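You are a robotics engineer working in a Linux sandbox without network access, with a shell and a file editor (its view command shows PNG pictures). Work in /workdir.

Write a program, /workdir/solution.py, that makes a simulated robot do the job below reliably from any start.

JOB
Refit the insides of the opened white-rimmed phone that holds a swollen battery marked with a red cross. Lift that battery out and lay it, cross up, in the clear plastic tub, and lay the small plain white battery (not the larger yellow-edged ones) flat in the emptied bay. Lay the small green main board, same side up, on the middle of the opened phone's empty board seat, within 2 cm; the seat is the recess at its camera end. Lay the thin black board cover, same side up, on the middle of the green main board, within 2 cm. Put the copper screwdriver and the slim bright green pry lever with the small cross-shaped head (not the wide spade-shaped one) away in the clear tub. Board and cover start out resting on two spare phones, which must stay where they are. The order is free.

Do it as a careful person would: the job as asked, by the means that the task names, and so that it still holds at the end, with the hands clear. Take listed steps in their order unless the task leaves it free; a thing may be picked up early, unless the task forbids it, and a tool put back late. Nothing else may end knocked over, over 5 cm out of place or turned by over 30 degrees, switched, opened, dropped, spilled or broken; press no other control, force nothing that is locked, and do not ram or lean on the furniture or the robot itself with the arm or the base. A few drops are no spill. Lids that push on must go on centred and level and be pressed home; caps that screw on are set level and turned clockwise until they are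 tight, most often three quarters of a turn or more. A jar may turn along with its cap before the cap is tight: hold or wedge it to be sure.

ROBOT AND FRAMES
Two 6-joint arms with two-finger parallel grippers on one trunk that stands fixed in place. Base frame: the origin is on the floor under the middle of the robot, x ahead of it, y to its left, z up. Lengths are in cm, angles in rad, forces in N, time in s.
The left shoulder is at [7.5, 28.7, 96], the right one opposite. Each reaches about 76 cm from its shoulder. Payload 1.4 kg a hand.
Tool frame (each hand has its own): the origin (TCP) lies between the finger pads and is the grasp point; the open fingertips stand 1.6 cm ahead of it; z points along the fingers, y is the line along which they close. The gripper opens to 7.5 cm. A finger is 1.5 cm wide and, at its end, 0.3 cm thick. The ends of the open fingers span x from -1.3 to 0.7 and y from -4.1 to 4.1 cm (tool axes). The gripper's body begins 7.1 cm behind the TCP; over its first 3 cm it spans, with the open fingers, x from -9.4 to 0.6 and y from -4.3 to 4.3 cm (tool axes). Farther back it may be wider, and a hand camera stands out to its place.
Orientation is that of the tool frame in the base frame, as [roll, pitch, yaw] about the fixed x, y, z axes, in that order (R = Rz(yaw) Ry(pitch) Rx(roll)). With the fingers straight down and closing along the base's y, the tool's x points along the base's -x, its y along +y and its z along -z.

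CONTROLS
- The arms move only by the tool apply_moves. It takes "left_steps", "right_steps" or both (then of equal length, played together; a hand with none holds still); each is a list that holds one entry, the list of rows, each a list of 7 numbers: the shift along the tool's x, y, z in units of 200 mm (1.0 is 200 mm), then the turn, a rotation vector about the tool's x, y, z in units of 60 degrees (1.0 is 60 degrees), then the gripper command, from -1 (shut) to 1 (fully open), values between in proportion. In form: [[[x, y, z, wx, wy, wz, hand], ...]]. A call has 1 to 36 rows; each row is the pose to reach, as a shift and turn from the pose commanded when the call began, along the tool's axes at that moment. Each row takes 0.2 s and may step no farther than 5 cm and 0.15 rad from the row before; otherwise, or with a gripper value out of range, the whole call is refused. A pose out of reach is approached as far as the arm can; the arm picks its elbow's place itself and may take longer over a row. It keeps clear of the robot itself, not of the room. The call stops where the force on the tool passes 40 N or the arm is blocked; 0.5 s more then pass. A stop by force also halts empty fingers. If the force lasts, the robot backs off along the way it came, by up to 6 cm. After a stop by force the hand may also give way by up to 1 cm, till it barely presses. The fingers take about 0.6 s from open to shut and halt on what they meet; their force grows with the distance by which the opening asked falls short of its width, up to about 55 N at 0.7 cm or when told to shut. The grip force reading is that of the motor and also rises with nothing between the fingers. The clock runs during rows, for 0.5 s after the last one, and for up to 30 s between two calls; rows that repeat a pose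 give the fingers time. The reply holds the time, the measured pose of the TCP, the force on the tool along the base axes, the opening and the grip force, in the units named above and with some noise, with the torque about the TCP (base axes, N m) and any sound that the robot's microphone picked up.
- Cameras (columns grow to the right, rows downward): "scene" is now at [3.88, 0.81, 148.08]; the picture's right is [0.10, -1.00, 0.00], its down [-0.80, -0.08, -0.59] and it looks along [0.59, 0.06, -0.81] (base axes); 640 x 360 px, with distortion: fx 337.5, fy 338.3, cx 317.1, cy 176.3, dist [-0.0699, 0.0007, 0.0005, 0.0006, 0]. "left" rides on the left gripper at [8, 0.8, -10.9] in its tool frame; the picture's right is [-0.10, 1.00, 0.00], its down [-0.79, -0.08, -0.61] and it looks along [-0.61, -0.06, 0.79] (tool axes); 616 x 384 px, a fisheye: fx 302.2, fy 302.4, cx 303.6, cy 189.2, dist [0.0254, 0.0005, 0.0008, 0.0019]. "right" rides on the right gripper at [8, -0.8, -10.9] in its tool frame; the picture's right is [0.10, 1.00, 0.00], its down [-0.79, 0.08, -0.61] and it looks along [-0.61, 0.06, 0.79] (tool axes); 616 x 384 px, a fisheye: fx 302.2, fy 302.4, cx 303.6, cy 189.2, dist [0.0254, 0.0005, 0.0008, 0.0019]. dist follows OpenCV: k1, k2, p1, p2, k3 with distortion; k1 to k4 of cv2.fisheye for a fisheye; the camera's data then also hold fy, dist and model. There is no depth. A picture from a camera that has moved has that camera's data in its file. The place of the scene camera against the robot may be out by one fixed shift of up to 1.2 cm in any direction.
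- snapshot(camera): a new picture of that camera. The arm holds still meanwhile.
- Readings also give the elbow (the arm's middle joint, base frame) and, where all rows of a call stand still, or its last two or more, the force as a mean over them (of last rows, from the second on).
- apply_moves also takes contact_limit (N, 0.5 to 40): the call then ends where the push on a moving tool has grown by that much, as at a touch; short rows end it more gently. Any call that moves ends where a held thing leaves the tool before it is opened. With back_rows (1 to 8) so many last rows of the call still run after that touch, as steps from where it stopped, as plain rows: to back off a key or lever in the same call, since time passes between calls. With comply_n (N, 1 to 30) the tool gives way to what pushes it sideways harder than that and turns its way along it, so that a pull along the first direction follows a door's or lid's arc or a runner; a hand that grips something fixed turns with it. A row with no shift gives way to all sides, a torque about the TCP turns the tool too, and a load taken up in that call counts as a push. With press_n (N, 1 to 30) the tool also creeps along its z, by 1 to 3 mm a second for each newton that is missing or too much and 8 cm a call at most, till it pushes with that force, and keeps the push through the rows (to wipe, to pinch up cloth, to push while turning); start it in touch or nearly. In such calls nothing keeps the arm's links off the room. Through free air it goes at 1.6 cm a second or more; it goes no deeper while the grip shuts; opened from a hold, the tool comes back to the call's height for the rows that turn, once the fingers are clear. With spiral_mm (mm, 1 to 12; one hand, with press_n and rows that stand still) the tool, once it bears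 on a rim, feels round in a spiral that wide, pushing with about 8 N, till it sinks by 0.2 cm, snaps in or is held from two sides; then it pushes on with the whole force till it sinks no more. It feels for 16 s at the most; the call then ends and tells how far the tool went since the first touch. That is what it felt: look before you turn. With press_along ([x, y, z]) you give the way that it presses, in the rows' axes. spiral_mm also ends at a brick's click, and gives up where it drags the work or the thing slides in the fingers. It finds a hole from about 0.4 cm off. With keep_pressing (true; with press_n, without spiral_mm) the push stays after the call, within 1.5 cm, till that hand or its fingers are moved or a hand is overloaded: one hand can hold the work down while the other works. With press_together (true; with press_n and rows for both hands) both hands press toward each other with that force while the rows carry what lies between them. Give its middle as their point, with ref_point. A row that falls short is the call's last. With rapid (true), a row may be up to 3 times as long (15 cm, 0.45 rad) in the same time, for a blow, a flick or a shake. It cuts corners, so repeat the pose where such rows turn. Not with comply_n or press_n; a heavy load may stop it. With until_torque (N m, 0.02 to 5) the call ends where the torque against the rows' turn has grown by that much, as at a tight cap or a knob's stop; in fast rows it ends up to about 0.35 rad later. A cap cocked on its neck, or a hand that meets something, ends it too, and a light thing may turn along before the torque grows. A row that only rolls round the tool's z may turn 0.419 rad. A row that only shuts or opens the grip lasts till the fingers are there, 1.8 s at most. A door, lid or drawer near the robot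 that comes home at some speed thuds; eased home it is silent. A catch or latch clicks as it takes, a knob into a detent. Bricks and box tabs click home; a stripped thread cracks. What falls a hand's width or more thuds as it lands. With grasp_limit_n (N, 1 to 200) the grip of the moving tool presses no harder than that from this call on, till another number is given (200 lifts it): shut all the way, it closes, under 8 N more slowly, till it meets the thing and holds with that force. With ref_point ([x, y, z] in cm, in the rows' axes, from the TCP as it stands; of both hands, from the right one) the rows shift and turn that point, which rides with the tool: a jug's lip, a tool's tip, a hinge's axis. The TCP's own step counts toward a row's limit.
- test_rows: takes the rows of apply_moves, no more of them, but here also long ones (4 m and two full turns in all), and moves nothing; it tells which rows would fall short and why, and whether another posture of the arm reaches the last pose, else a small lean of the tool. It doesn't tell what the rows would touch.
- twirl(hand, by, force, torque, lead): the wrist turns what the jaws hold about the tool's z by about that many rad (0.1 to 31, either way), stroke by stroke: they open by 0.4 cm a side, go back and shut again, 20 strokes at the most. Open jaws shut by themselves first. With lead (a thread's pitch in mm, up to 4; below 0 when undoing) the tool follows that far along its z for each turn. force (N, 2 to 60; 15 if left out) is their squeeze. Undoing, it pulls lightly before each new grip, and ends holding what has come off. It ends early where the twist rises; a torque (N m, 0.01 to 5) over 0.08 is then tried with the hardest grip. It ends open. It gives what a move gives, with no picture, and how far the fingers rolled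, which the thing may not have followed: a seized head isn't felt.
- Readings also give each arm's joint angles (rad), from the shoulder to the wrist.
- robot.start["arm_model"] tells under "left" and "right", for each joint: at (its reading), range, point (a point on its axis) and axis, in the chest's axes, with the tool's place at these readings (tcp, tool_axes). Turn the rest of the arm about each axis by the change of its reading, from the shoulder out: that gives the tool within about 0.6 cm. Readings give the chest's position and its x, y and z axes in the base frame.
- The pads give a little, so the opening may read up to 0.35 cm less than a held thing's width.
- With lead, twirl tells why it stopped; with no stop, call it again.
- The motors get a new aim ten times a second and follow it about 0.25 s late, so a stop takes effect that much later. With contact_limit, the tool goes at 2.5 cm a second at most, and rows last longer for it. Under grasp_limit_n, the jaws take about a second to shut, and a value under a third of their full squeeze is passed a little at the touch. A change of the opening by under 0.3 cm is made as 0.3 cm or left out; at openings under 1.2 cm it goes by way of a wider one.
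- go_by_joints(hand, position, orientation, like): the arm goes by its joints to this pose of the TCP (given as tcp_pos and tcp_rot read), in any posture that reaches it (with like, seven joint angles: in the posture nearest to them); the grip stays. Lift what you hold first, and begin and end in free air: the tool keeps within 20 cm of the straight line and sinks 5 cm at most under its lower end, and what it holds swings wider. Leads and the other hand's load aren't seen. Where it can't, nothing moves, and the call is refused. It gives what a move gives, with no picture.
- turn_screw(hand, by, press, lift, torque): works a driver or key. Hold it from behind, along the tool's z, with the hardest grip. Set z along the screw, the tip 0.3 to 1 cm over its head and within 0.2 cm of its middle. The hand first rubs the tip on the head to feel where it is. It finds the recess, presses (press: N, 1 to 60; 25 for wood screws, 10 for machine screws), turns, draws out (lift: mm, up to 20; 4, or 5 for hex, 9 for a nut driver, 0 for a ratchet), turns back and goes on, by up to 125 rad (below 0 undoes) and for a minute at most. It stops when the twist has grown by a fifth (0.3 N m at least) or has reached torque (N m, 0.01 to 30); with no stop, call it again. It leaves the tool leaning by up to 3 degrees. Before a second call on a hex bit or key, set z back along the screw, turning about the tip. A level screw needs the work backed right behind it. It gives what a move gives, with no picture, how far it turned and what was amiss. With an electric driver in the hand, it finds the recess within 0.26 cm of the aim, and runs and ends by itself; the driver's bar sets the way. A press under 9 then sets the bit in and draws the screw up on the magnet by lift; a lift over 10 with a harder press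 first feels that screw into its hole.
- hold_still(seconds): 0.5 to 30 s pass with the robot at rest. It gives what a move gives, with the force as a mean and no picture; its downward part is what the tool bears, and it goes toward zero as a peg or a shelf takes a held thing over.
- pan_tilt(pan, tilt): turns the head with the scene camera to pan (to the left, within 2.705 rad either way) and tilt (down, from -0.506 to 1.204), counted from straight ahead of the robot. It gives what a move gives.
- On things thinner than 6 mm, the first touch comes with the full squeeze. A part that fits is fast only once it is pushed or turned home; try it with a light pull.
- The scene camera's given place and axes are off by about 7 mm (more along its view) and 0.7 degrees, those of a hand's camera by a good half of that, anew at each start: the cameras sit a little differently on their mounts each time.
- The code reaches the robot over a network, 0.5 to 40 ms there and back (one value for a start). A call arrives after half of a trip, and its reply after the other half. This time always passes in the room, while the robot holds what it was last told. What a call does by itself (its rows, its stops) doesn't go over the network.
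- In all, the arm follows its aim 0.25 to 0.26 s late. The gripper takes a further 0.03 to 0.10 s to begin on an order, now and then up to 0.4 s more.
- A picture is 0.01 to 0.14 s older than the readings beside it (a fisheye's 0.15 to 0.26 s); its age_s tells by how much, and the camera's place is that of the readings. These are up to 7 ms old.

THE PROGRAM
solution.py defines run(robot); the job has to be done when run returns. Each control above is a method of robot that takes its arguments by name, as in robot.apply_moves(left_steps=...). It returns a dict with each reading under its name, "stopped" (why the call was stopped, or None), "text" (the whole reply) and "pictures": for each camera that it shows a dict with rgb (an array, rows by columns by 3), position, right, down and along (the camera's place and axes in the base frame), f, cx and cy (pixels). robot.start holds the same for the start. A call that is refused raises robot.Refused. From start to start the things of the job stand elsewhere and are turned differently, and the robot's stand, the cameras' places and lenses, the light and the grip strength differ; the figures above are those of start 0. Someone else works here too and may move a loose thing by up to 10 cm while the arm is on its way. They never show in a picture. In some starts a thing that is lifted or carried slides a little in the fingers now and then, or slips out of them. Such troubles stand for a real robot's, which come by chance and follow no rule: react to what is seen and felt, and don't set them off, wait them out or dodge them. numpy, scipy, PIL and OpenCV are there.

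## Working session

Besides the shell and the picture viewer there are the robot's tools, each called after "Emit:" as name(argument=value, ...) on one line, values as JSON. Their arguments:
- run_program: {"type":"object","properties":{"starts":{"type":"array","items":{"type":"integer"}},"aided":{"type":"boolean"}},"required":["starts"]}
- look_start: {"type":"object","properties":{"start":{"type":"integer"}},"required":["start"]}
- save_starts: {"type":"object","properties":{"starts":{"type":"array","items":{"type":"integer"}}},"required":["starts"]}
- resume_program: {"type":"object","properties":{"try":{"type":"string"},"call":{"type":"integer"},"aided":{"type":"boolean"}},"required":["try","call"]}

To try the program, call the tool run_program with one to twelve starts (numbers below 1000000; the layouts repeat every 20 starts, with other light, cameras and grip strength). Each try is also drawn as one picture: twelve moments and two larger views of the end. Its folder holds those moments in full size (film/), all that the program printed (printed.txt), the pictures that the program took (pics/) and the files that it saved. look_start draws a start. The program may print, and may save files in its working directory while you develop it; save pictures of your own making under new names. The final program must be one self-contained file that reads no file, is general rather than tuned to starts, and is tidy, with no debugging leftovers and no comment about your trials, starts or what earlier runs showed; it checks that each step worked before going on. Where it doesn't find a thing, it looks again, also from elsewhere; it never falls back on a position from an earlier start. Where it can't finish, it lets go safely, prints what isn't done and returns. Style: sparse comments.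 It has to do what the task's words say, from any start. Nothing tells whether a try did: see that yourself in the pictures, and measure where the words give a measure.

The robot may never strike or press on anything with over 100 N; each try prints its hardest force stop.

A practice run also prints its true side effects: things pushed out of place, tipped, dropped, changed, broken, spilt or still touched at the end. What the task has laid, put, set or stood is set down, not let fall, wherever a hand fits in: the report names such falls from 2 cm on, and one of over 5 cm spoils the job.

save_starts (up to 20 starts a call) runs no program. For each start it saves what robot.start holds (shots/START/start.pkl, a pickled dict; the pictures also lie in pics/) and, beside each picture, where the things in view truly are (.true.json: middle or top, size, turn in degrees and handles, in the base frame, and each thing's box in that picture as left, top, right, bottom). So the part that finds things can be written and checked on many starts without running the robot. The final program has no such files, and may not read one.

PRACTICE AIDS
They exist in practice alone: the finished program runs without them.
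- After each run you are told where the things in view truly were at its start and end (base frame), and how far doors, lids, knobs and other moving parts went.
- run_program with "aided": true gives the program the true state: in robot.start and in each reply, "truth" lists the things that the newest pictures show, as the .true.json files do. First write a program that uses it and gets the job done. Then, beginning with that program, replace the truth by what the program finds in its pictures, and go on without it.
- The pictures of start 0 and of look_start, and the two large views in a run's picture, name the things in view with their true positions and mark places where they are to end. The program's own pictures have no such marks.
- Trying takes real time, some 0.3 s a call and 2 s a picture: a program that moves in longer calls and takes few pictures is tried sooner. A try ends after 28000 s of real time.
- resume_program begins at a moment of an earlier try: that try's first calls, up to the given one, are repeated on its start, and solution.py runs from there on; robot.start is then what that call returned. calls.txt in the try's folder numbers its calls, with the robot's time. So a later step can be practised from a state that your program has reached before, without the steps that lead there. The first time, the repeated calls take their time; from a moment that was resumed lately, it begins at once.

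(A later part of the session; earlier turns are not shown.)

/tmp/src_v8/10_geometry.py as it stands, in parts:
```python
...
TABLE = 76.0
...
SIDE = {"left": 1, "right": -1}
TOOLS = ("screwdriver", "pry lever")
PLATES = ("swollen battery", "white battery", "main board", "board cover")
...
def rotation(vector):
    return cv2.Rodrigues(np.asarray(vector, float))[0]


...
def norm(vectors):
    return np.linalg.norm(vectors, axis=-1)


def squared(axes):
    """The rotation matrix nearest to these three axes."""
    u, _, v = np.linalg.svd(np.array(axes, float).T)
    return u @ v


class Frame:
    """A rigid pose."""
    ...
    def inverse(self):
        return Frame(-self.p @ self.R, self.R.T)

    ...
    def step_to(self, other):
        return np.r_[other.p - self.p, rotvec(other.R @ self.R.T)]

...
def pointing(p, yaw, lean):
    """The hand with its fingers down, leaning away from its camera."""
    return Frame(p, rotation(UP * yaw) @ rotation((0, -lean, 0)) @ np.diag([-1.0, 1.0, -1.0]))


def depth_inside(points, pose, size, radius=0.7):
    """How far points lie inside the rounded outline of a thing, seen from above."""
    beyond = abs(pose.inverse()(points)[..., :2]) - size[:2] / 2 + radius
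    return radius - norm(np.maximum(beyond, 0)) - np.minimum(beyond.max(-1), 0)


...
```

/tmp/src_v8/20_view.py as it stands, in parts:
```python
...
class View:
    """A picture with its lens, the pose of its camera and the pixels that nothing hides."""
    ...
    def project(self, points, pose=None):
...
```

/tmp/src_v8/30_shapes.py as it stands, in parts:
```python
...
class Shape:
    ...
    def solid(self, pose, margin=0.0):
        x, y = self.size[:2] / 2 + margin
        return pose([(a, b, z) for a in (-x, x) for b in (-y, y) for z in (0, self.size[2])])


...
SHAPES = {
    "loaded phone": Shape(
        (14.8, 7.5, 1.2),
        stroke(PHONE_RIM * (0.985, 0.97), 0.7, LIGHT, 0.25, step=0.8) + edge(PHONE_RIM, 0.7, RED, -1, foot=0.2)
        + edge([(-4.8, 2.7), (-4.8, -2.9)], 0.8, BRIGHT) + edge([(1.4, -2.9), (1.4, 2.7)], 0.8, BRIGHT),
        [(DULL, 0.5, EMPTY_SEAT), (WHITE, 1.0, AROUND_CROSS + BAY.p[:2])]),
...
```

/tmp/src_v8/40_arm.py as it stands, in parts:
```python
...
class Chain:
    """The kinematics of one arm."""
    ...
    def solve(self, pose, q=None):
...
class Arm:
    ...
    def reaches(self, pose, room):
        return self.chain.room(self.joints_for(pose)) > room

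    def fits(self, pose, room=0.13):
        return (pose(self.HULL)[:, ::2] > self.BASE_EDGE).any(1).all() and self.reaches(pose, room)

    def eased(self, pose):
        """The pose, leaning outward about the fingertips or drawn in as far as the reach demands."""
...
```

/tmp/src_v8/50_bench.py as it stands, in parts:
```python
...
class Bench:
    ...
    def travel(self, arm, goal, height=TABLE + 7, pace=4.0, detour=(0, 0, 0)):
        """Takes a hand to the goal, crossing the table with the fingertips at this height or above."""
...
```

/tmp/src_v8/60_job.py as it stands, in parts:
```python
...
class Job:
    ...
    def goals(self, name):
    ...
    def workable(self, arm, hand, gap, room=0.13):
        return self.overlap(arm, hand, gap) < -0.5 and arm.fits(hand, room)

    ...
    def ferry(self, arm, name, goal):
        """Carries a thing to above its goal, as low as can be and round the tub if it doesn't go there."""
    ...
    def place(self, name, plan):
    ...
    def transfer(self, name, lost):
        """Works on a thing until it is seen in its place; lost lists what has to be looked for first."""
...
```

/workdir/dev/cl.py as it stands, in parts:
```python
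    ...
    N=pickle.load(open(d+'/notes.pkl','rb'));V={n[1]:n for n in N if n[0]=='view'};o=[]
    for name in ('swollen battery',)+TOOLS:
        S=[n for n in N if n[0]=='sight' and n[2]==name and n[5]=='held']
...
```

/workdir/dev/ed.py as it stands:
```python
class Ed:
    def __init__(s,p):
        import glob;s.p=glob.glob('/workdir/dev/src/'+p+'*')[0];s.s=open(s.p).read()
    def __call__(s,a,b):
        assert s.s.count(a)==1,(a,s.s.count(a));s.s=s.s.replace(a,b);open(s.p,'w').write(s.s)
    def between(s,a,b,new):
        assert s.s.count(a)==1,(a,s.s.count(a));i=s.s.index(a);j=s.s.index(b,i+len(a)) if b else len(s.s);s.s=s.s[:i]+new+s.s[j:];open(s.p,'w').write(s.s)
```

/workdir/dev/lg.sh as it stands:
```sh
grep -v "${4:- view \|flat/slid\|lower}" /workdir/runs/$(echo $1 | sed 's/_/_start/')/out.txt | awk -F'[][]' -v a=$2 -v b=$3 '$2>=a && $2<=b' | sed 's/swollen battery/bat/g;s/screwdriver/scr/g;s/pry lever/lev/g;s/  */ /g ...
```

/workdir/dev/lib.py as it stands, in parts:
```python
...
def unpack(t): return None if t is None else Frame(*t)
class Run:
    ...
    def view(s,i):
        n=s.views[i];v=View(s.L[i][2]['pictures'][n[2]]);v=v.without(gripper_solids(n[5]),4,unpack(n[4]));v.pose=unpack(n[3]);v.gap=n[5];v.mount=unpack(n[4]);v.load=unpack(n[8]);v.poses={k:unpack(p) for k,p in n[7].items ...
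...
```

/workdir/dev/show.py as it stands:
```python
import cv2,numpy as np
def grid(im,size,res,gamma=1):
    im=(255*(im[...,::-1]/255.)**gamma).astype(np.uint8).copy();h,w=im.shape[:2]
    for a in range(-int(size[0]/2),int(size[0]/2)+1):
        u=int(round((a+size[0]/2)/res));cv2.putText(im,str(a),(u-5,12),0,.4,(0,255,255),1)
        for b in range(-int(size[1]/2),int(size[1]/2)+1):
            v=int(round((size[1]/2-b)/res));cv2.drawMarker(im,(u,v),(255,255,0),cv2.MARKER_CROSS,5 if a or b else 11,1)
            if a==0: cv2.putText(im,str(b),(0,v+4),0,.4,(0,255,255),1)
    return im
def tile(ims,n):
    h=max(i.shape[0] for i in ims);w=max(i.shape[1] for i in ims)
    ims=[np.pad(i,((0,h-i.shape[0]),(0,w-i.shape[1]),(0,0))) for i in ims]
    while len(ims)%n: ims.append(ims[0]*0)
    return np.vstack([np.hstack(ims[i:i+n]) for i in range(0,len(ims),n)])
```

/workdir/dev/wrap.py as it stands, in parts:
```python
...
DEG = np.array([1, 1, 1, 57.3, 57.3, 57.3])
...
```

```bash
cd /workdir/dev; grep -n '=====\|TROUBLE\|review\|!!' /workdir/runs/025_start89/out.txt | sed 's/swollen battery/bat/g' | cut -c1-130; grep 'see swollen' /workdir/runs/025_start89/out.txt | sed 's/see swollen battery//g;s/  */ /g;s/ score / /' | cut -c1-90 | head -24
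```

```text
14:[18] ===== bat
63:[50] ===== screwdriver
97:[74] ===== pry lever
147:[139] ===== white battery
189:[177] ===== main board
227:[206] ===== board cover
280:[240] review ['bat']
281:[240] ===== bat
292:[251] TROUBLE bat the bat is not where it was
303:[263] TROUBLE bat the bat is not where it was
304:[265] !! apply_moves stopped in row 15 (left hand): the force on the tool passed its limit  {}
321:[282] TROUBLE bat the bat is not where it was
367:[326] TROUBLE bat the bat is nowhere to be seen
384:[342] review []
[20] near 0.66 seen 1.0 [45.99 9.23 76.3 ] yaw 0.16 tilt 0.0
[23] near 0.74 seen 1.0 [45.84 9.25 76.34] yaw 0.29 tilt 0.0
[27] near 0.75 seen 1.0 [45.88 9.27 76.29] yaw 0.37 tilt 0.0
[32] held 0.63 seen 0.88 [45.41 8.99 76.93] yaw 1.53 tilt 0.91
[34] held 0.56 seen 0.88 [54.52 -6.44 80.84] yaw 0.46 tilt 0.36
[36] held 0.62 seen 0.88 [54.64 -6.65 79.22] yaw -0.84 tilt 0.16
[39] held 0.66 seen 0.89 [55.45 -6.41 77.63] yaw -2.25 tilt 0.26
[42] held 0.65 seen 0.88 [54.38 -6.86 78.74] yaw -0.52 tilt 0.48
[45] held 0.58 seen 0.88 [54.82 -6.55 77.68] yaw 0.6 tilt 0.72
[50] near 0.73 seen 1.0 [55.01 -6.56 77.7 ] yaw 0.21 tilt 0.0
[236] near 0.12 seen 0.18 [45.64 -8.19 77.37] yaw -76.04 tilt 0.0
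[236] wide 0.12 seen 0.18 [45.64 -8.19 77.37] yaw -76.04 tilt 0.0
[244] near 0.0 seen 1.0 [46.42 -9.35 76.92] yaw -88.05 tilt 0.0
[244] wide 0.66 seen 0.99 [55.08 -6.37 77.73] yaw -1.28 tilt 0.0
[249] near 0.39 seen 0.88 [56.23 -6.43 76.22] yaw -1.32 tilt 0.0
[249] wide 0.52 seen 0.88 [55.71 -6.55 75.98] yaw -90.81 tilt 0.0
[251] near 0.05 seen 1.0 [55.5 -5.73 75.71] yaw -85.13 tilt 0.0
[251] wide 0.24 seen 1.0 [60.25 1.44 76.46] yaw -2.94 tilt 0.0
[254] near 0.41 seen 1.0 [55.98 -6.45 76.08] yaw -91.25 tilt 0.0
[254] wide 0.41 seen 1.0 [55.98 -6.45 76.08] yaw -91.25 tilt 0.0
[259] near 0.64 seen 1.0 [55.14 -6.27 77.63] yaw -1.19 tilt 0.0
[259] wide 0.51 seen 0.93 [55.47 -5.76 76.49] yaw 89.34 tilt 0.0
[263] near 0.07 seen 1.0 [54.34 -6.49 76.33] yaw 89.51 tilt 0.0
[263] wide 0.39 seen 1.0 [ 54.51 -11.32 76.72] yaw 87.88 tilt 0.0
```

```bash
cd /workdir/dev; grep 'see tub' /workdir/runs/025_start89/out.txt | sed 's/see tub//g;s/  */ /g;s/ score / /;s/ tilt 0.0//' | cut -c1-90 | head -30 | tail -19;  sh lg.sh 025_89 233 265 'flat/slid\|lower\|see \|!!' | cut -c1-90 | head -20
```

```text
[65] near 0.73 seen 0.51 [54.97 -6.6 76. ] yaw 90.2
[67] near 0.66 seen 0.48 [55.01 -6.6 76. ] yaw 90.4
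[69] near 0.7 seen 0.44 [55.02 -6.67 76. ] yaw 90.4
[74] near 0.76 seen 0.64 [55.02 -6.59 76. ] yaw 90.47
[89] near 0.68 seen 0.44 [55.11 -6.64 76. ] yaw 90.56
[89] wide 0.64 seen 0.44 [55.11 -6.63 76. ] yaw 90.51
[91] near 0.67 seen 0.41 [55.09 -6.67 76. ] yaw 90.49
[103] near 0.68 seen 0.38 [55.04 -6.57 76. ] yaw 90.5
[113] near 0.63 seen 0.35 [54.92 -5. 76. ] yaw 90.26
[125] near 0.71 seen 0.49 [54.9 -6.63 76. ] yaw 90.2
[134] near 0.71 seen 0.41 [54.92 -6.68 76. ] yaw 90.18
[139] near 0.78 seen 0.63 [54.99 -6.7 76. ] yaw 90.43
[236] near 0.21 seen 0.76 [56.08 -8.2 76. ] yaw 89.38
[236] wide 0.56 seen 0.42 [44.59 -8.87 76. ] yaw 3.84
[331] near 0.18 seen 0.67 [45.98 -7.54 76. ] yaw 5.78
[331] wide 0.39 seen 0.66 [42.83 -5.19 76. ] yaw 89.94
[333] near 0.19 seen 0.75 [ 46.16 -10.05 76. ] yaw -2.01
[333] wide 0.4 seen 0.41 [54.81 -4.53 76. ] yaw 90.18
[338] near 0.77 seen 0.88 [54.76 -6.6 76. ] yaw 89.89
[236] view 236 r 0.0 [0. 0. 0. 0. 0. 0.]
[240] view 240 l 0.96 [ 0.22 -0.01 0.09 0.13 -0.2 -0.14]
[240] review ['bat']
[240] ===== bat
[244] view 244 r 0.97 [ 0.01 0.17 0.12 0.05 -0.45 -0.39]
[249] view 249 r 0.95 [ 1.05 0.54 1.63 2.04 -4.74 -0. ]
[249] plan bat right 6.99 lean 34.0 width 5.8 tub [0. 0. 1.7] 3.14
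[251] view 251 r 0.0 [0. 0. 0. 0. 0. 0.]
[251] TROUBLE bat the bat is not where it was
[254] view 254 r 0.95 [-0.85 -0.13 -0.57 -0.62 0.8 -0.38]
[259] view 259 r 0.95 [ 0.73 0.3 0.71 0.74 -1.55 0.13]
[259] plan bat left 7.25 lean 38.0 width 5.8 tub [0. 0. 1.7] 3.14
[263] view 263 l 0.0 [0. 0. 0. 0. 0. 0.]
[263] TROUBLE bat the bat is not where it was
```

```bash
cd /workdir/dev; python pics.py 025_start89 236 249 251 263; sed -n '/^class Cloth/,$p' src/20_view.py | sed -n '1,85p'
```

```text
class Cloth:
    """Finds the true pose of a hand camera by matching the table's pattern with the scene picture."""

    # Doubt that is added where a picture does not fit near the expected pose.
    JOLT = np.diag([1, 1, 1, 0.04, 0.04, 0.04]) ** 2

    def __init__(self, view, middle):
        self.view, self.middle = view, middle
        self.low, self.high = middle[:2] + (-12.5, -50), middle[:2] + (21, 52)

    @staticmethod
    def colours(view, pose, grid, cell):
        pixels = view.project(grid, pose)
        spread = 0.35 * cell * view.focal[0] / (pose.p[2] - TABLE) / 1.6
        return sample(blur(view.rgb, max(spread, 0.3)), pixels), view.shows(pixels)

    @staticmethod
    def pattern(rgb, mask, soft):
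        """Band-passed hue, which shadows hardly change."""
        weight = mask.astype(np.float32)[..., None]

        def smooth(image, sigma):
            return blur(image * weight, sigma) / (blur(weight, sigma)[..., None] + 1e-4)

        r, g, b = cv2.split(smooth(rgb, soft))
        total = r + g + b + 40
        hue = cv2.merge([(r - g) / total, (g - b) / total, 30 / total])
        return hue - smooth(hue, 4.0)

    def window(self, pose, cell):
        reach = min(2.3 * (pose.p[2] - TABLE) + 6, 45)
        low, high = np.maximum(self.low, pose.p[:2] - reach), np.minimum(self.high, pose.p[:2] + reach)
        grid = plane_grid(low, np.maximum(high, low + 10), cell, TABLE)
        return grid, norm(grid[..., :2] - pose.p[:2]) < reach

    def rough_shift(self, view, pose, reach):
        cell = 0.4
        grid, near = self.window(pose, cell)
        patterns = []
        for source, camera in ((view, pose), (self.view, self.view.pose)):
            rgb, mask = self.colours(source, camera, grid, cell)
            patterns.append(np.tanh(self.pattern(rgb, mask & near, 1.2) * 10) * (mask & near)[..., None])
        n = int(reach / cell)
        score = cv2.matchTemplate(np.pad(patterns[1], ((n, n), (n, n), (0, 0))), patterns[0], cv2.TM_CCORR)
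        return pose.shifted(np.r_[(np.array(np.unravel_index(score.argmax(), score.shape)) - n) * cell, 0])

    def equations(self, view, pose, cell):
        """Normal equations in the steps of the hand and scene cameras, and how alike the two pictures are."""
        grid, near = self.window(pose, cell)
        seen, mask = self.colours(view, pose, grid, cell)
        known, known_mask = self.colours(self.view, self.view.pose, grid, cell)
        mask &= known_mask & near
        seen, known = self.pattern(seen, mask, np.hypot(1.1, 0.17 / cell)), self.pattern(known, mask, 1.1)
        inner = cv2.erode(mask.astype(np.uint8), np.ones((3, 3))) > 0
        power = [blur((a * b).sum(-1) * inner, 4.0) + 1e-6 for a, b in ((seen, seen), (known, known), (seen, known))]
        alike = power[2] / np.sqrt(power[0] * power[1])
        seen = seen * np.clip(np.sqrt(power[1] / power[0]), 0.6, 1.6)[..., None]
        slope = np.stack(np.gradient((seen + known) / (2 * cell), axis=(0, 1)), -1)
        i, j, c = np.nonzero(inner[..., None] & (norm(slope) * cell > 0.012))
        if len(i) < 30:
            return np.zeros((12, 12)), np.zeros(12), 0.0
        error, slope, points = (seen - known)[i, j, c], slope[i, j, c], grid[i, j]
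        noise = max(1.5 * np.median(abs(error)), 0.008)
        footprint = norm(points - pose.p) ** 2 / (pose.p[2] - TABLE) / view.focal[0]
        weight = np.clip(alike[i, j], 0.1, 1) ** 2 / (1 + (error / (2.5 * noise)) ** 2)
        weight /= 25 * noise ** 2 * (1 + (footprint / 0.3) ** 2)
        J = np.c_[ground_shift(points, pose, slope), -ground_shift(points, self.view.pose, slope)]
        return (J.T * weight) @ J, (J.T * weight) @ error, float(np.median(alike[i, j]))

    def locate(self, view, solids, guess, doubt):
        """Sets the view's pose and what is known of it, starting from a guess with covariance doubt."""
        view.pose, view.certainty, view.jolt, view.alike = guess, np.zeros((6, 6)), 0.0, 0.0
        for reach, jolt, enough in ((0, 0.0, 0.85), (0, self.JOLT, 0.92), (6.0, self.JOLT, 0.92)):
            prior = np.linalg.inv(doubt + jolt)
            pose = self.rough_shift(view, guess, reach) if reach else guess
            for cell, rounds in ((0.6, 6), (0.33, 5), (0.18, 4)):
                bare = view.without(solids, 3, pose)
                for _ in range(rounds):
                    H, b, alike = self.equations(bare, pose, cell)
                    step = np.linalg.solve(H[:6, :6] + prior, b[:6] + prior @ pose.step_to(guess))
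                    pose = pose.nudged(step)
                    if norm(step[:3]) < 0.08 * cell:
                        break
            if alike > max(view.alike + 0.02, enough):
                view.pose, view.certainty, view.jolt, view.alike = pose, H[:6, :6], jolt, alike
```

View /tmp/a.png

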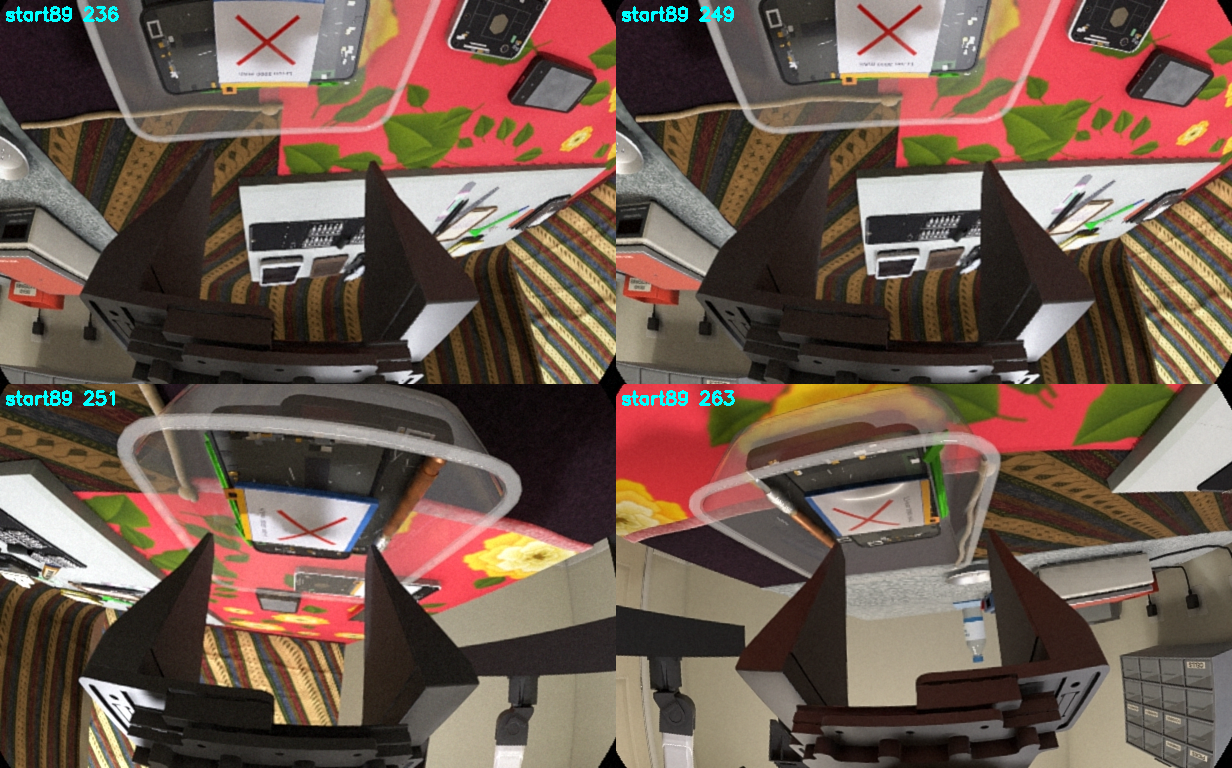

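```bash
cd /workdir/dev; cat > f89.py <<'E'
from lib import *
for nm,idx in (('025_start89',(34,139,236,244,249,254)),('023_start49',None),('023_start69',None)):
    R=Run(nm)
    for i in idx or [[n for n in R.sights if n[2]=='tub'][-1][1]]:
        v=R.views[i];m=unpack(v[4]).inverse();h,g=unpack(v[3])@m,unpack(v[9])@m;r=R.L[i-1][2]
        rd=Frame(r[v[2]+'_tcp_pos'],Rotation.from_euler('xyz',r[v[2]+'_tcp_rot']).as_matrix())
        print(nm[-2:],i,'read',rd.p,rd.R[:2,2],'guess',g.p,g.R[:2,2],'loc',h.p,h.R[:2,2],round(v[11],2),np.array(r[v[2]+'_joint angles'])[3:5])
R=Run('025_start89');print(R.L[264][0],R.L[264][2]['left_tcp_pos'],R.L[265][2]['left_tcp_pos'],R.L[265][2]['left_tcp_rot'],R.L[265][2]['left_contact_force'],len(R.L[265][1]['left_steps'][0]))
E
python f89.py | sed 's/  */ /g'; grep -c 'view .* 0.0 \[' /workdir/runs/02[345]*/out.txt | grep -v ':0' | sed 's/.*runs.//' | tr '\n' ' '
```

```text
89 34 read [53.74 -6.51 82.17] [ 0.44 -0.04] guess [54.93 -6.67 82.14] [ 0.5 -0.01] loc [54.81 -6.42 82.72] [ 0.5 -0.01] 0.95 [1.1 0.72]
89 139 read [56.86 -5.73 82.76] [ 0.24 -0.03] guess [58.53 -6.07 83.54] [0.31 0. ] loc [58.56 -6.09 83.47] [0.31 0. ] 0.89 [0.91 0.99]
89 236 read [52.88 -6.76 82.14] [0.15 0.08] guess [54.21 -7.04 81.99] [0.23 0.11] loc [54.21 -7.04 81.99] [0.23 0.11] 0.0 [0.47 1.25]
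89 244 read [43.32 -8.96 85.56] [-0.08 -0.03] guess [44.63 -9.07 84.98] [-0. 0.] loc [44.73 -8.95 85.17] [0. 0.] 0.97 [0.93 1.33]
89 249 read [54.15 -6.67 83.83] [0.22 0.11] guess [55.56 -6.87 84.07] [0.3 0.14] loc [57.2 -6.08 86.67] [0.37 0.17] 0.95 [0.55 1.17]
89 254 read [53.45 -6.83 84.86] [0.24 0.12] guess [54.91 -7.01 85.21] [0.32 0.15] loc [53.96 -7.3 84.47] [0.31 0.14] 0.95 [0.75 1.06]
49 219 read [52.84 -6.5 82.87] [0.16 0.09] guess [52.46 -6.52 82.66] [0.24 0.12] loc [54.19 -5.47 85.63] [0.33 0.16] 0.97 [0.52 1.23]
69 209 read [52.18 -7.07 83.55] [ 0.37 -0.27] guess [54.61 -4.81 82.66] [ 0.31 -0.22] loc [54.42 -4.36 82.49] [ 0.3 -0.21] 0.97 [0.66 0.86]
apply_moves [55.98, -5.51, 86.08] [52.13, -4.39, 83.18] [-2.908, 0.396, 2.613] [7.6, -5.0, -0.7] 24
023_start69/out.txt:2 024_start70/out.txt:1 024_start72/out.txt:1 024_start74/out.txt:1 024_start75/out.txt:5 024_start80/out.txt:2 024_start81/out.txt:2 025_start100/out.txt:1 025_start109/out.txt:1 025_start114/out.txt:1 025_start120/out.txt:4 025_start85/out.txt:2 025_start86/out.txt:5 025_start89/out.txt:8 
```

```bash
cd /workdir/dev; cat > f89.py <<'E'
from lib import *
for nm in ('025_start89','023_start49','025_start86','025_start120'):
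    R=Run(nm);st=R.L[0][2];o=[]
    def rd(r,s):return Frame(r[s+'_tcp_pos'],Rotation.from_euler('xyz',r[s+'_tcp_rot']).as_matrix())
    for i,v in R.views.items():
        s=v[2];r=next(R.L[k][2] for k in range(i-1,-1,-1) if s+'_tcp_pos' in R.L[k][2])
        m=rd(st,s).inverse()@View(st['pictures'][s]).given
        d=(rd(r,s)@m).step_to(View(R.L[i][2]['pictures'][s]).given)*DEG;c=unpack(v[9]).step_to(unpack(v[3]))*DEG
        if norm(d[:3])>.3 or (norm(c[:3])>1 and i>19) or not v[11]:print(nm[-3:],i,s,'given-read',d.round(1),'corr',c.round(1),round(v[11],2),'elb',r[s+'_joint angles'][3])
E
python f89.py | sed 's/  */ /g' | head -36
```

```text
t89 39 right given-read [-0.1 0. -0. -0.1 -0. 0. ] corr [0. 0. 0. 0. 0. 0.] 0.0 elb 1.169
t89 45 right given-read [-0. 0. -0. -0.1 -0.1 0. ] corr [0. 0. 0. 0. 0. 0.] 0.0 elb 1.264
t89 86 right given-read [-0. -0. -0. 0. 0. 0.1] corr [0. 0. 0. 0. 0. 0.] 0.0 elb 1.34
t89 236 right given-read [-0. -0. -0. -0. 0. 0.] corr [0. 0. 0. 0. 0. 0.] 0.0 elb 0.473
t89 249 right given-read [-0. -0. -0. 0. -0. 0.1] corr [ 1.1 0.5 1.6 2. -4.7 -0. ] 0.95 elb 0.55
t89 251 right given-read [-0.1 -0. -0. 0. -0. 0.1] corr [0. 0. 0. 0. 0. 0.] 0.0 elb 0.689
t89 254 right given-read [-0. -0. -0. -0.1 -0.1 0. ] corr [-0.9 -0.1 -0.6 -0.6 0.8 -0.4] 0.95 elb 0.754
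t89 259 right given-read [ 0. -0. 0. 0. 0. 0.1] corr [ 0.7 0.3 0.7 0.7 -1.5 0.1] 0.95 elb 0.661
t89 263 left given-read [-0. 0. -0. -0. -0.1 0. ] corr [0. 0. 0. 0. 0. 0.] 0.0 elb 0.674
t89 270 right given-read [-0. 0. 0. -0. -0. -0.] corr [ 0.6 0.4 0.8 1.1 -3.2 -0.2] 0.94 elb 0.579
t89 282 right given-read [-0. 0. 0. -0.1 0. -0. ] corr [0. 0. 0. 0. 0. 0.] 0.0 elb 0.703
t89 285 right given-read [-0. -0. 0. -0. -0. 0.] corr [-0.8 -0. -0.6 -0.8 1.6 -0. ] 0.95 elb 0.653
t89 316 right given-read [-0. 0. 0. -0. 0. 0.1] corr [0. 0. 0. 0. 0. 0.] 0.0 elb 0.634
t49 219 right given-read [-0. -0. 0. -0.1 -0. -0. ] corr [ 1. 0.8 1.9 2.5 -5.5 -0.5] 0.97 elb 0.515
t86 86 right given-read [-0.1 -0. -0. 0. -0.1 0.1] corr [0. 0. 0. 0. 0. 0.] 0.0 elb 0.948
t86 88 right given-read [-0.1 -0. 0. 0.1 -0.1 0. ] corr [0. 0. 0. 0. 0. 0.] 0.0 elb 0.974
t86 100 right given-read [-0.1 0. -0. 0.1 -0.2 0.1] corr [0. 0. 0. 0. 0. 0.] 0.0 elb 0.998
t86 112 right given-read [-0.1 -0. -0. 0.1 -0.1 0. ] corr [0. 0. 0. 0. 0. 0.] 0.0 elb 0.974
t86 123 right given-read [-0.1 -0. 0. 0.1 -0.1 0. ] corr [0. 0. 0. 0. 0. 0.] 0.0 elb 1.012
120 63 right given-read [-0.1 0. 0. 0.1 0.1 -0. ] corr [0. 0. 0. 0. 0. 0.] 0.0 elb 0.801
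120 83 right given-read [ 0. -0.1 -0. -0.1 0.1 -0. ] corr [0. 0. 0. 0. 0. 0.] 0.0 elb 0.785
120 85 right given-read [ 0. -0.1 0. -0.1 0.1 -0.1] corr [0. 0. 0. 0. 0. 0.] 0.0 elb 0.827
120 88 right given-read [ 0. -0. 0. -0.1 0.1 -0.1] corr [0. 0. 0. 0. 0. 0.] 0.0 elb 0.853
```

```bash
cd /workdir/dev; cat > f89.py <<'E'
from lib import *
for nm,idx in (('025_start89',(235,243,248,253,258,269,337)),('023_start49',(218,)),('023_start69',(208,)),('024_start78',None)):
    R=Run(nm)
    for i in idx or [[n for n in R.sights if n[2]=='tub'][-1][1]-1]:
        r=R.L[i][2];s=R.views[i+1][2];print(nm[-2:],i,s,r[s+'_tcp_pos'],r[s+'_contact_force'],r[s+'_moment'],np.array(r[s+'_joint angles']),R.L[i+1][2]['pictures'][s].get('age_s'),len(R.L[i][1][s+'_steps'][0]),round(r['clock']-next(R.L[k][2]['clock'] for k in range(i-1,0,-1) if 'clock' in R.L[k][2]),1))
E
python f89.py | sed 's/  */ /g'; ls /workdir/runs/025_start89/film
```

```text
89 235 right [52.88, -6.76, 82.14] [10.3, 3.5, 0.0] [-0.06, 0.1, -0.04] [0.42 1.25 0. 0.47 1.25 1.56 0.4 ] 0.156 31 6.9
89 243 right [43.32, -8.96, 85.56] [-4.9, -2.9, -0.4] [0.0, 0.03, 0.03] [0.47 0.96 0. 0.93 1.33 1.56 0.44] 0.186 27 6.0
89 248 right [54.15, -6.67, 83.83] [12.1, 4.5, 0.7] [-0.04, 0.04, 0.0] [0.41 1.18 0. 0.55 1.17 1.55 0.39] 0.171 30 7.2
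89 253 right [53.45, -6.83, 84.86] [-10.5, -5.2, -2.9] [0.06, -0.04, 0.03] [0.42 1.06 0. 0.75 1.06 1.56 0.39] 0.159 24 5.4
89 258 right [54.96, -6.29, 85.4] [4.6, 1.3, 1.9] [-0.08, 0.04, 0.02] [0.41 1.1 0. 0.66 1.06 1.55 0.38] 0.178 29 6.9
89 269 right [54.02, -6.91, 83.24] [10.5, 4.1, 0.2] [-0.04, 0.09, 0.04] [0.41 1.18 0. 0.58 1.15 1.56 0.39] 0.175 31 7.3
89 337 right [52.79, -6.6, 84.77] [6.5, 2.3, 2.0] [-0.03, -0.02, 0.01] [0.42 1.1 0. 0.67 1.14 1.55 0.4 ] 0.16 29 6.7
49 218 right [52.84, -6.5, 82.87] [8.9, 3.7, 1.1] [-0.01, 0.1, 0.04] [0.43 1.22 0. 0.52 1.23 1.55 0.41] 0.204 31 6.9
69 208 left [52.18, -7.07, 83.55] [4.2, -3.9, 0.2] [0.08, -0.03, -0.01] [0.63 1.16 0. 0.66 0.86 1.57 0.64] 0.187 13 3.6
78 196 left [52.35, -5.71, 82.59] [5.0, -3.0, 1.8] [0.03, 0.05, 0.01] [0.62 1.27 0. 0.46 1.02 1.6 0.61] 0.188 14 3.7
00_0s.png
01_27s.png
02_71s.png
03_98s.png
04_124s.png
05_163s.png
06_228s.png
07_289s.png
08_358s.png
09_413s.png
10_560s.png
11_611s.png
```

```bash
cd /workdir/dev; cat > f89.py <<'E'
from lib import *
from scipy.optimize import least_squares
R=Run('025_start89');P=R.view(236).poses;ims=[]
for i in (236,338):
    v=R.view(i);im=v.rgb[...,::-1].astype(np.uint8).copy()
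    for n in ('tub','swollen battery','phone'):
        for u in v.project(P[n](SHAPES[n].points)):cv2.circle(im,tuple(int(a) for a in u),1,(0,255,0),-1)
    ims.append(im)
cv2.imwrite('/tmp/a.png',np.hstack(ims))
E
python f89.py
```

```text
(no output)
```

View /tmp/a.png

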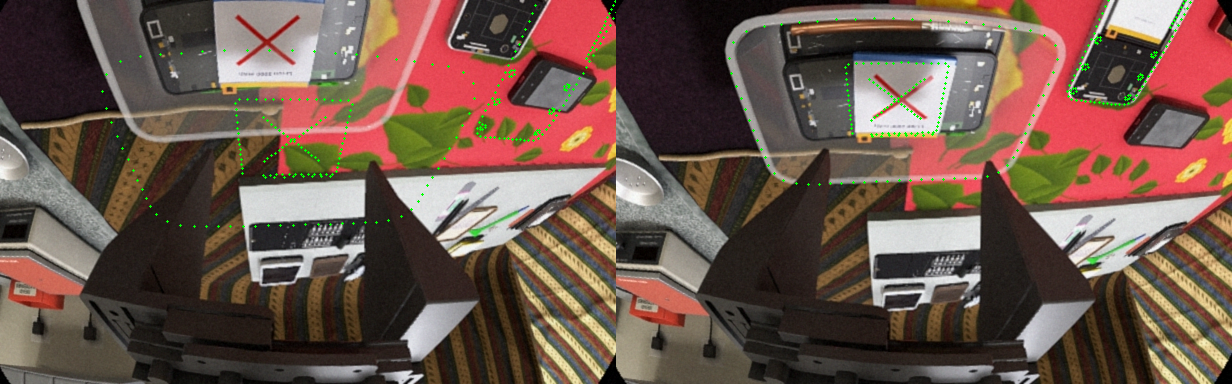

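```bash
cd /workdir/dev; cat > el.py <<'E'
from lib import *
rows=[]
def rd(r,s):return Frame(r[s+'_tcp_pos'],Rotation.from_euler('xyz',r[s+'_tcp_rot']).as_matrix())
for d in sorted(glob.glob('/workdir/runs/0'+sys.argv[1]+'_start*')):
    R=Run(d.split('/')[-1]);st=R.L[0][2];cmd={}
    ch={s:Chain(st['arm_model'][s],Frame(st['chest position'],squared(st['chest axes']))) for s in SIDE}
    for i,(n,kw,r) in enumerate(R.L):
        if n=='go_by_joints':cmd[kw['hand']]=Frame(kw['position'],Rotation.from_euler('xyz',kw['orientation']).as_matrix())
        if n=='apply_moves':
            s='left' if 'left_steps' in kw else 'right'
            if s not in cmd:continue
            P=[cmd[s]@Frame(np.array(w[:3])*20,rotation(np.array(w[3:6])*np.pi/3)) for w in kw[s+'_steps'][0]];cmd[s]=P[-1]
            if r['stopped']:del cmd[s];continue
            if i+1 in R.views and len(P)>8:
                q=np.array(r[s+'_joint angles'])[ch[s].used];E=[]
                for p in P[::-1][:14]:
                    q=ch[s].solve(p,q)
                    if q is None:break
                    E.append(q[2])
                v=R.views[i+1];c=unpack(v[9]).step_to(unpack(v[3]))
                if E:rows.append((E[0],min(E),norm(rd(r,s).p-cmd[s].p),norm(c[:3]) if i>19 else 0,int(d.split('start')[1]),i))
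A=np.array(rows)
for lo,hi in zip([0,.55,.6,.65,.7,.75,.8,.9,1,1.3],[.55,.6,.65,.7,.75,.8,.9,1,1.3,3]):
    m=(A[:,0]>=lo)&(A[:,0]<hi)
    if m.any():print(lo,hi,m.sum(),'err',np.percentile(A[m,2],[50,90,100]),'corr',np.percentile(A[m,3],[50,90,100]))
print(A[(A[:,2]>1.1)|(A[:,3]>.9)][:16])
E
python el.py '2[345]'
```

```text
0 0.55 29 err [0.56 0.75 0.96] corr [0.18 0.99 2.26]
0.55 0.6 17 err [0.54 0.7  0.81] corr [0.   0.36 2.02]
0.6 0.65 32 err [0.48 0.76 0.92] corr [0.   0.37 0.94]
0.65 0.7 66 err [0.48 0.74 1.01] corr [0.16 0.29 1.06]
0.7 0.75 54 err [0.43 0.67 1.06] corr [0.16 0.34 1.04]
0.75 0.8 46 err [0.52 0.89 2.38] corr [0.17 0.41 0.61]
0.8 0.9 104 err [0.51 1.54 2.6 ] corr [0.14 0.33 0.56]
0.9 1 76 err [0.56 2.49 2.58] corr [0.16 0.37 0.81]
1 1.3 139 err [0.6  0.95 2.52] corr [0.13 0.29 0.74]
1.3 3 206 err [0.52 0.76 2.45] corr [0.14 0.31 0.51]
[[  0.98   0.97   2.51   0.16   0.    25.  ]
 [  0.82   0.81   2.41   0.08  41.    25.  ]
 [  1.02   1.     2.46   0.08  41.    45.  ]
 [  1.09   1.08   2.38   0.21  43.    31.  ]
 [  1.11   1.09   2.42   0.15  43.    52.  ]
 [  0.5    0.5    0.47   1.21  43.   286.  ]
 [  0.97   0.95   2.4    0.15  46.    29.  ]
 [  0.82   0.81   2.55   0.16  49.    25.  ]
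 [  1.13   0.73   1.2    0.5   49.    32.  ]
 [  0.52   0.52   0.14   2.26  49.   218.  ]
 [  0.82   0.8    2.54   0.12  58.    25.  ]
 [  0.81   0.8    2.6    0.15  58.    48.  ]
 [  0.97   0.96   2.45   0.12  66.    27.  ]
 [  0.92   0.89   1.17   0.23  66.   162.  ]
 [  0.82   0.8    2.51   0.11  69.    28.  ]
 [  0.79   0.76   2.38   0.17  70.    25.  ]]
```

```bash
cd /workdir/dev; python - <<'E'
from ed import Ed
e=Ed('40')
e('def eased(self, pose):','def eased(self, pose, room=0.05):')
e('            if self.reaches(pose, 0.05):','            if self.reaches(pose, room):')
e('def fits(self, pose, room=0.13):','def fits(self, pose, room=AT_EASE):')
e=Ed('10')
e('''# Tolerances of a hand's pose''','''# The room to the arm's limits from which on it works well.
AT_EASE = 0.13
# Tolerances of a hand's pose''')
e=Ed('50')
e('self.travel(arm, pointing(middle + offset, yaw, 0))','self.travel(arm, arm.eased(pointing(middle + offset, yaw, 0), AT_EASE))')
e('self.travel(arm, pointing((*place[:2], TABLE + height), -yaw * SIDE[arm.side], 0))','self.travel(arm, arm.eased(pointing((*place[:2], TABLE + height), -yaw * SIDE[arm.side], 0), AT_EASE))')
e('if s.seen > 0.75 or name not in PLATES + TOOLS]','if s.seen > (0.75 if name in PLATES + TOOLS else 0.6)]')
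e=Ed('60')
e('def workable(self, arm, hand, gap, room=0.13):','def workable(self, arm, hand, gap, room=AT_EASE):')
e('def ferry(self, arm, name, goal):','def ferry(self, arm, name, goal, spare):')
e('''                height = 2.6
''','''                height = SHAPES["spare phone"].size[2] + SHAPES["main board"].size[2]
''')
e('''shift, height = 0, SHAPES["tub"].size[2] + 0.7''','''shift, height = 0, SHAPES["tub"].size[2]''')
e('height += TABLE + hang','height += TABLE + hang + spare')
e('''        for _ in range(4):
            self.ferry(arm, name, goal)
''','''        # A goal that is not where it was may have been grazed, so each new approach is higher.
        for spare in (1.4, 1.9, 2.4):
            self.ferry(arm, name, goal, spare)
''')
e('self.transfer(name, [name] * (name in gone))','self.transfer(name, [self.goals(name)[0].anchor, name] * (name in gone))')
E
python - <<'E'
from lib import *
print(SHAPES['spare phone'].size,SHAPES['main board'].size,SHAPES['tub'].size)
E
cat > cl2.py <<'E'
"""clearance along the commanded ferry path (by the readings' frame, tied to both ends)"""
from lib import *
def rd(r,s):return Frame(r[s+'_tcp_pos'],Rotation.from_euler('xyz',r[s+'_tcp_rot']).as_matrix())
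for nm in sys.argv[1:]:
    R=Run(nm.replace('_','_start'));S=[n for n in R.sights if n[2]=='swollen battery' and n[5]=='held'];i=S[0][1];v=R.views[i];s=v[2]
    hand=unpack(v[3])@unpack(v[4]).inverse();load=hand.inverse()@unpack(S[0][3]);tub=unpack(v[7]['tub']);o=[]
    for w in R.L[i+1][1][s+'_steps'][0]:
        h=hand@Frame(np.array(w[:3])*20,rotation(np.array(w[3:6])*np.pi/3));P=SHAPES['swollen battery'].solid(h@load)
        o.append('%.0f:%.1f'%(depth_inside(P,tub,SHAPES['tub'].size).max(),P[:,2].min()-80))
    print(nm,' '.join(o))
E
python cl2.py 025_120 025_100 024_80 025_89
```

```text
[11.5  6.   1. ] [5.4 5.  0.2] [17.4 12.4  4. ]
025_120 -6:-3.2 -6:-1.6 -6:-0.4 -5:-0.5 -4:-0.4 -2:-0.3 -1:-0.2 1:-0.2 3:-1.0 5:-0.9 6:-0.8 5:-0.7 4:-0.7 4:-0.6 3:-0.5 3:-0.5 3:-0.5 3:-0.5
025_100 -6:-2.9 -6:-1.3 -6:-0.1 -5:-0.2 -4:-0.1 -2:-0.1 -1:0.0 1:0.0 3:-0.7 5:-0.6 6:-0.5 5:-0.4 4:-0.3 4:-0.3 3:-0.2 3:-0.2 3:-0.2 3:-0.2
024_80 -6:-3.0 -6:-1.4 -6:-0.2 -5:-0.3 -4:-0.3 -2:-0.2 -1:-0.1 1:-0.1 3:-0.9 5:-0.7 6:-0.7 5:-0.6 4:-0.5 4:-0.4 3:-0.4 3:-0.4 3:-0.4 3:-0.4
025_89 -4:-2.9 -4:-1.4 -4:-0.2 -3:-0.4 -2:-0.4 -0:-0.5 1:-0.5 3:-0.6 5:-0.6 6:-0.7 6:-0.8 5:-0.8 4:-0.9 4:-0.9 4:-0.9 4:-0.9 4:-0.9
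```

```bash
cd /workdir/dev; ls; wc -l src/*; cat build.sh
```

```text
b1.py
b2.py
b3.py
b4.py
b5.py
ba0.py
ba1.py
build.sh
cam0.py
cl.py
cl2.py
e1.py
ed.py
el.py
endpics.py
ev.py
evshow.py
exp1.py
exp2.py
exp3.py
exp4.py
exp5.py
exp6.py
exp7.py
exp8.py
exp_base.py
f43.py
f69.py
f89.py
fing.pkl
fing.py
fl.py
fr.py
fr2.py
fr3.py
fr4.py
kin.py
lag.py
lg.sh
lib.py
lint.py
mv.py
o0
o1
pics.py
pl.py
pr.py
replay.py
rt.py
s1.py
sb.py
sb2.py
sb3.py
sc.py
show.py
src
ss.py
t.py
t2.py
t3.py
t4.py
tab.py
tb.py
tr.py
v8.pkl
wb.py
wrap.py
  131 src/10_geometry.py
  189 src/20_view.py
  383 src/30_shapes.py
  274 src/40_arm.py
  256 src/50_bench.py
  491 src/60_job.py
 1724 total
cd /workdir/dev
if [ "$1" = final ]; then cat src/*.py | grep -v '^ *trace\(_[a-z]*\)\?(' > ../solution.py; else cat src/*.py $2 wrap.py > ../solution.py; fi
python -c "compile(open('/workdir/solution.py').read(),'s','exec')"; wc ../solution.py
```

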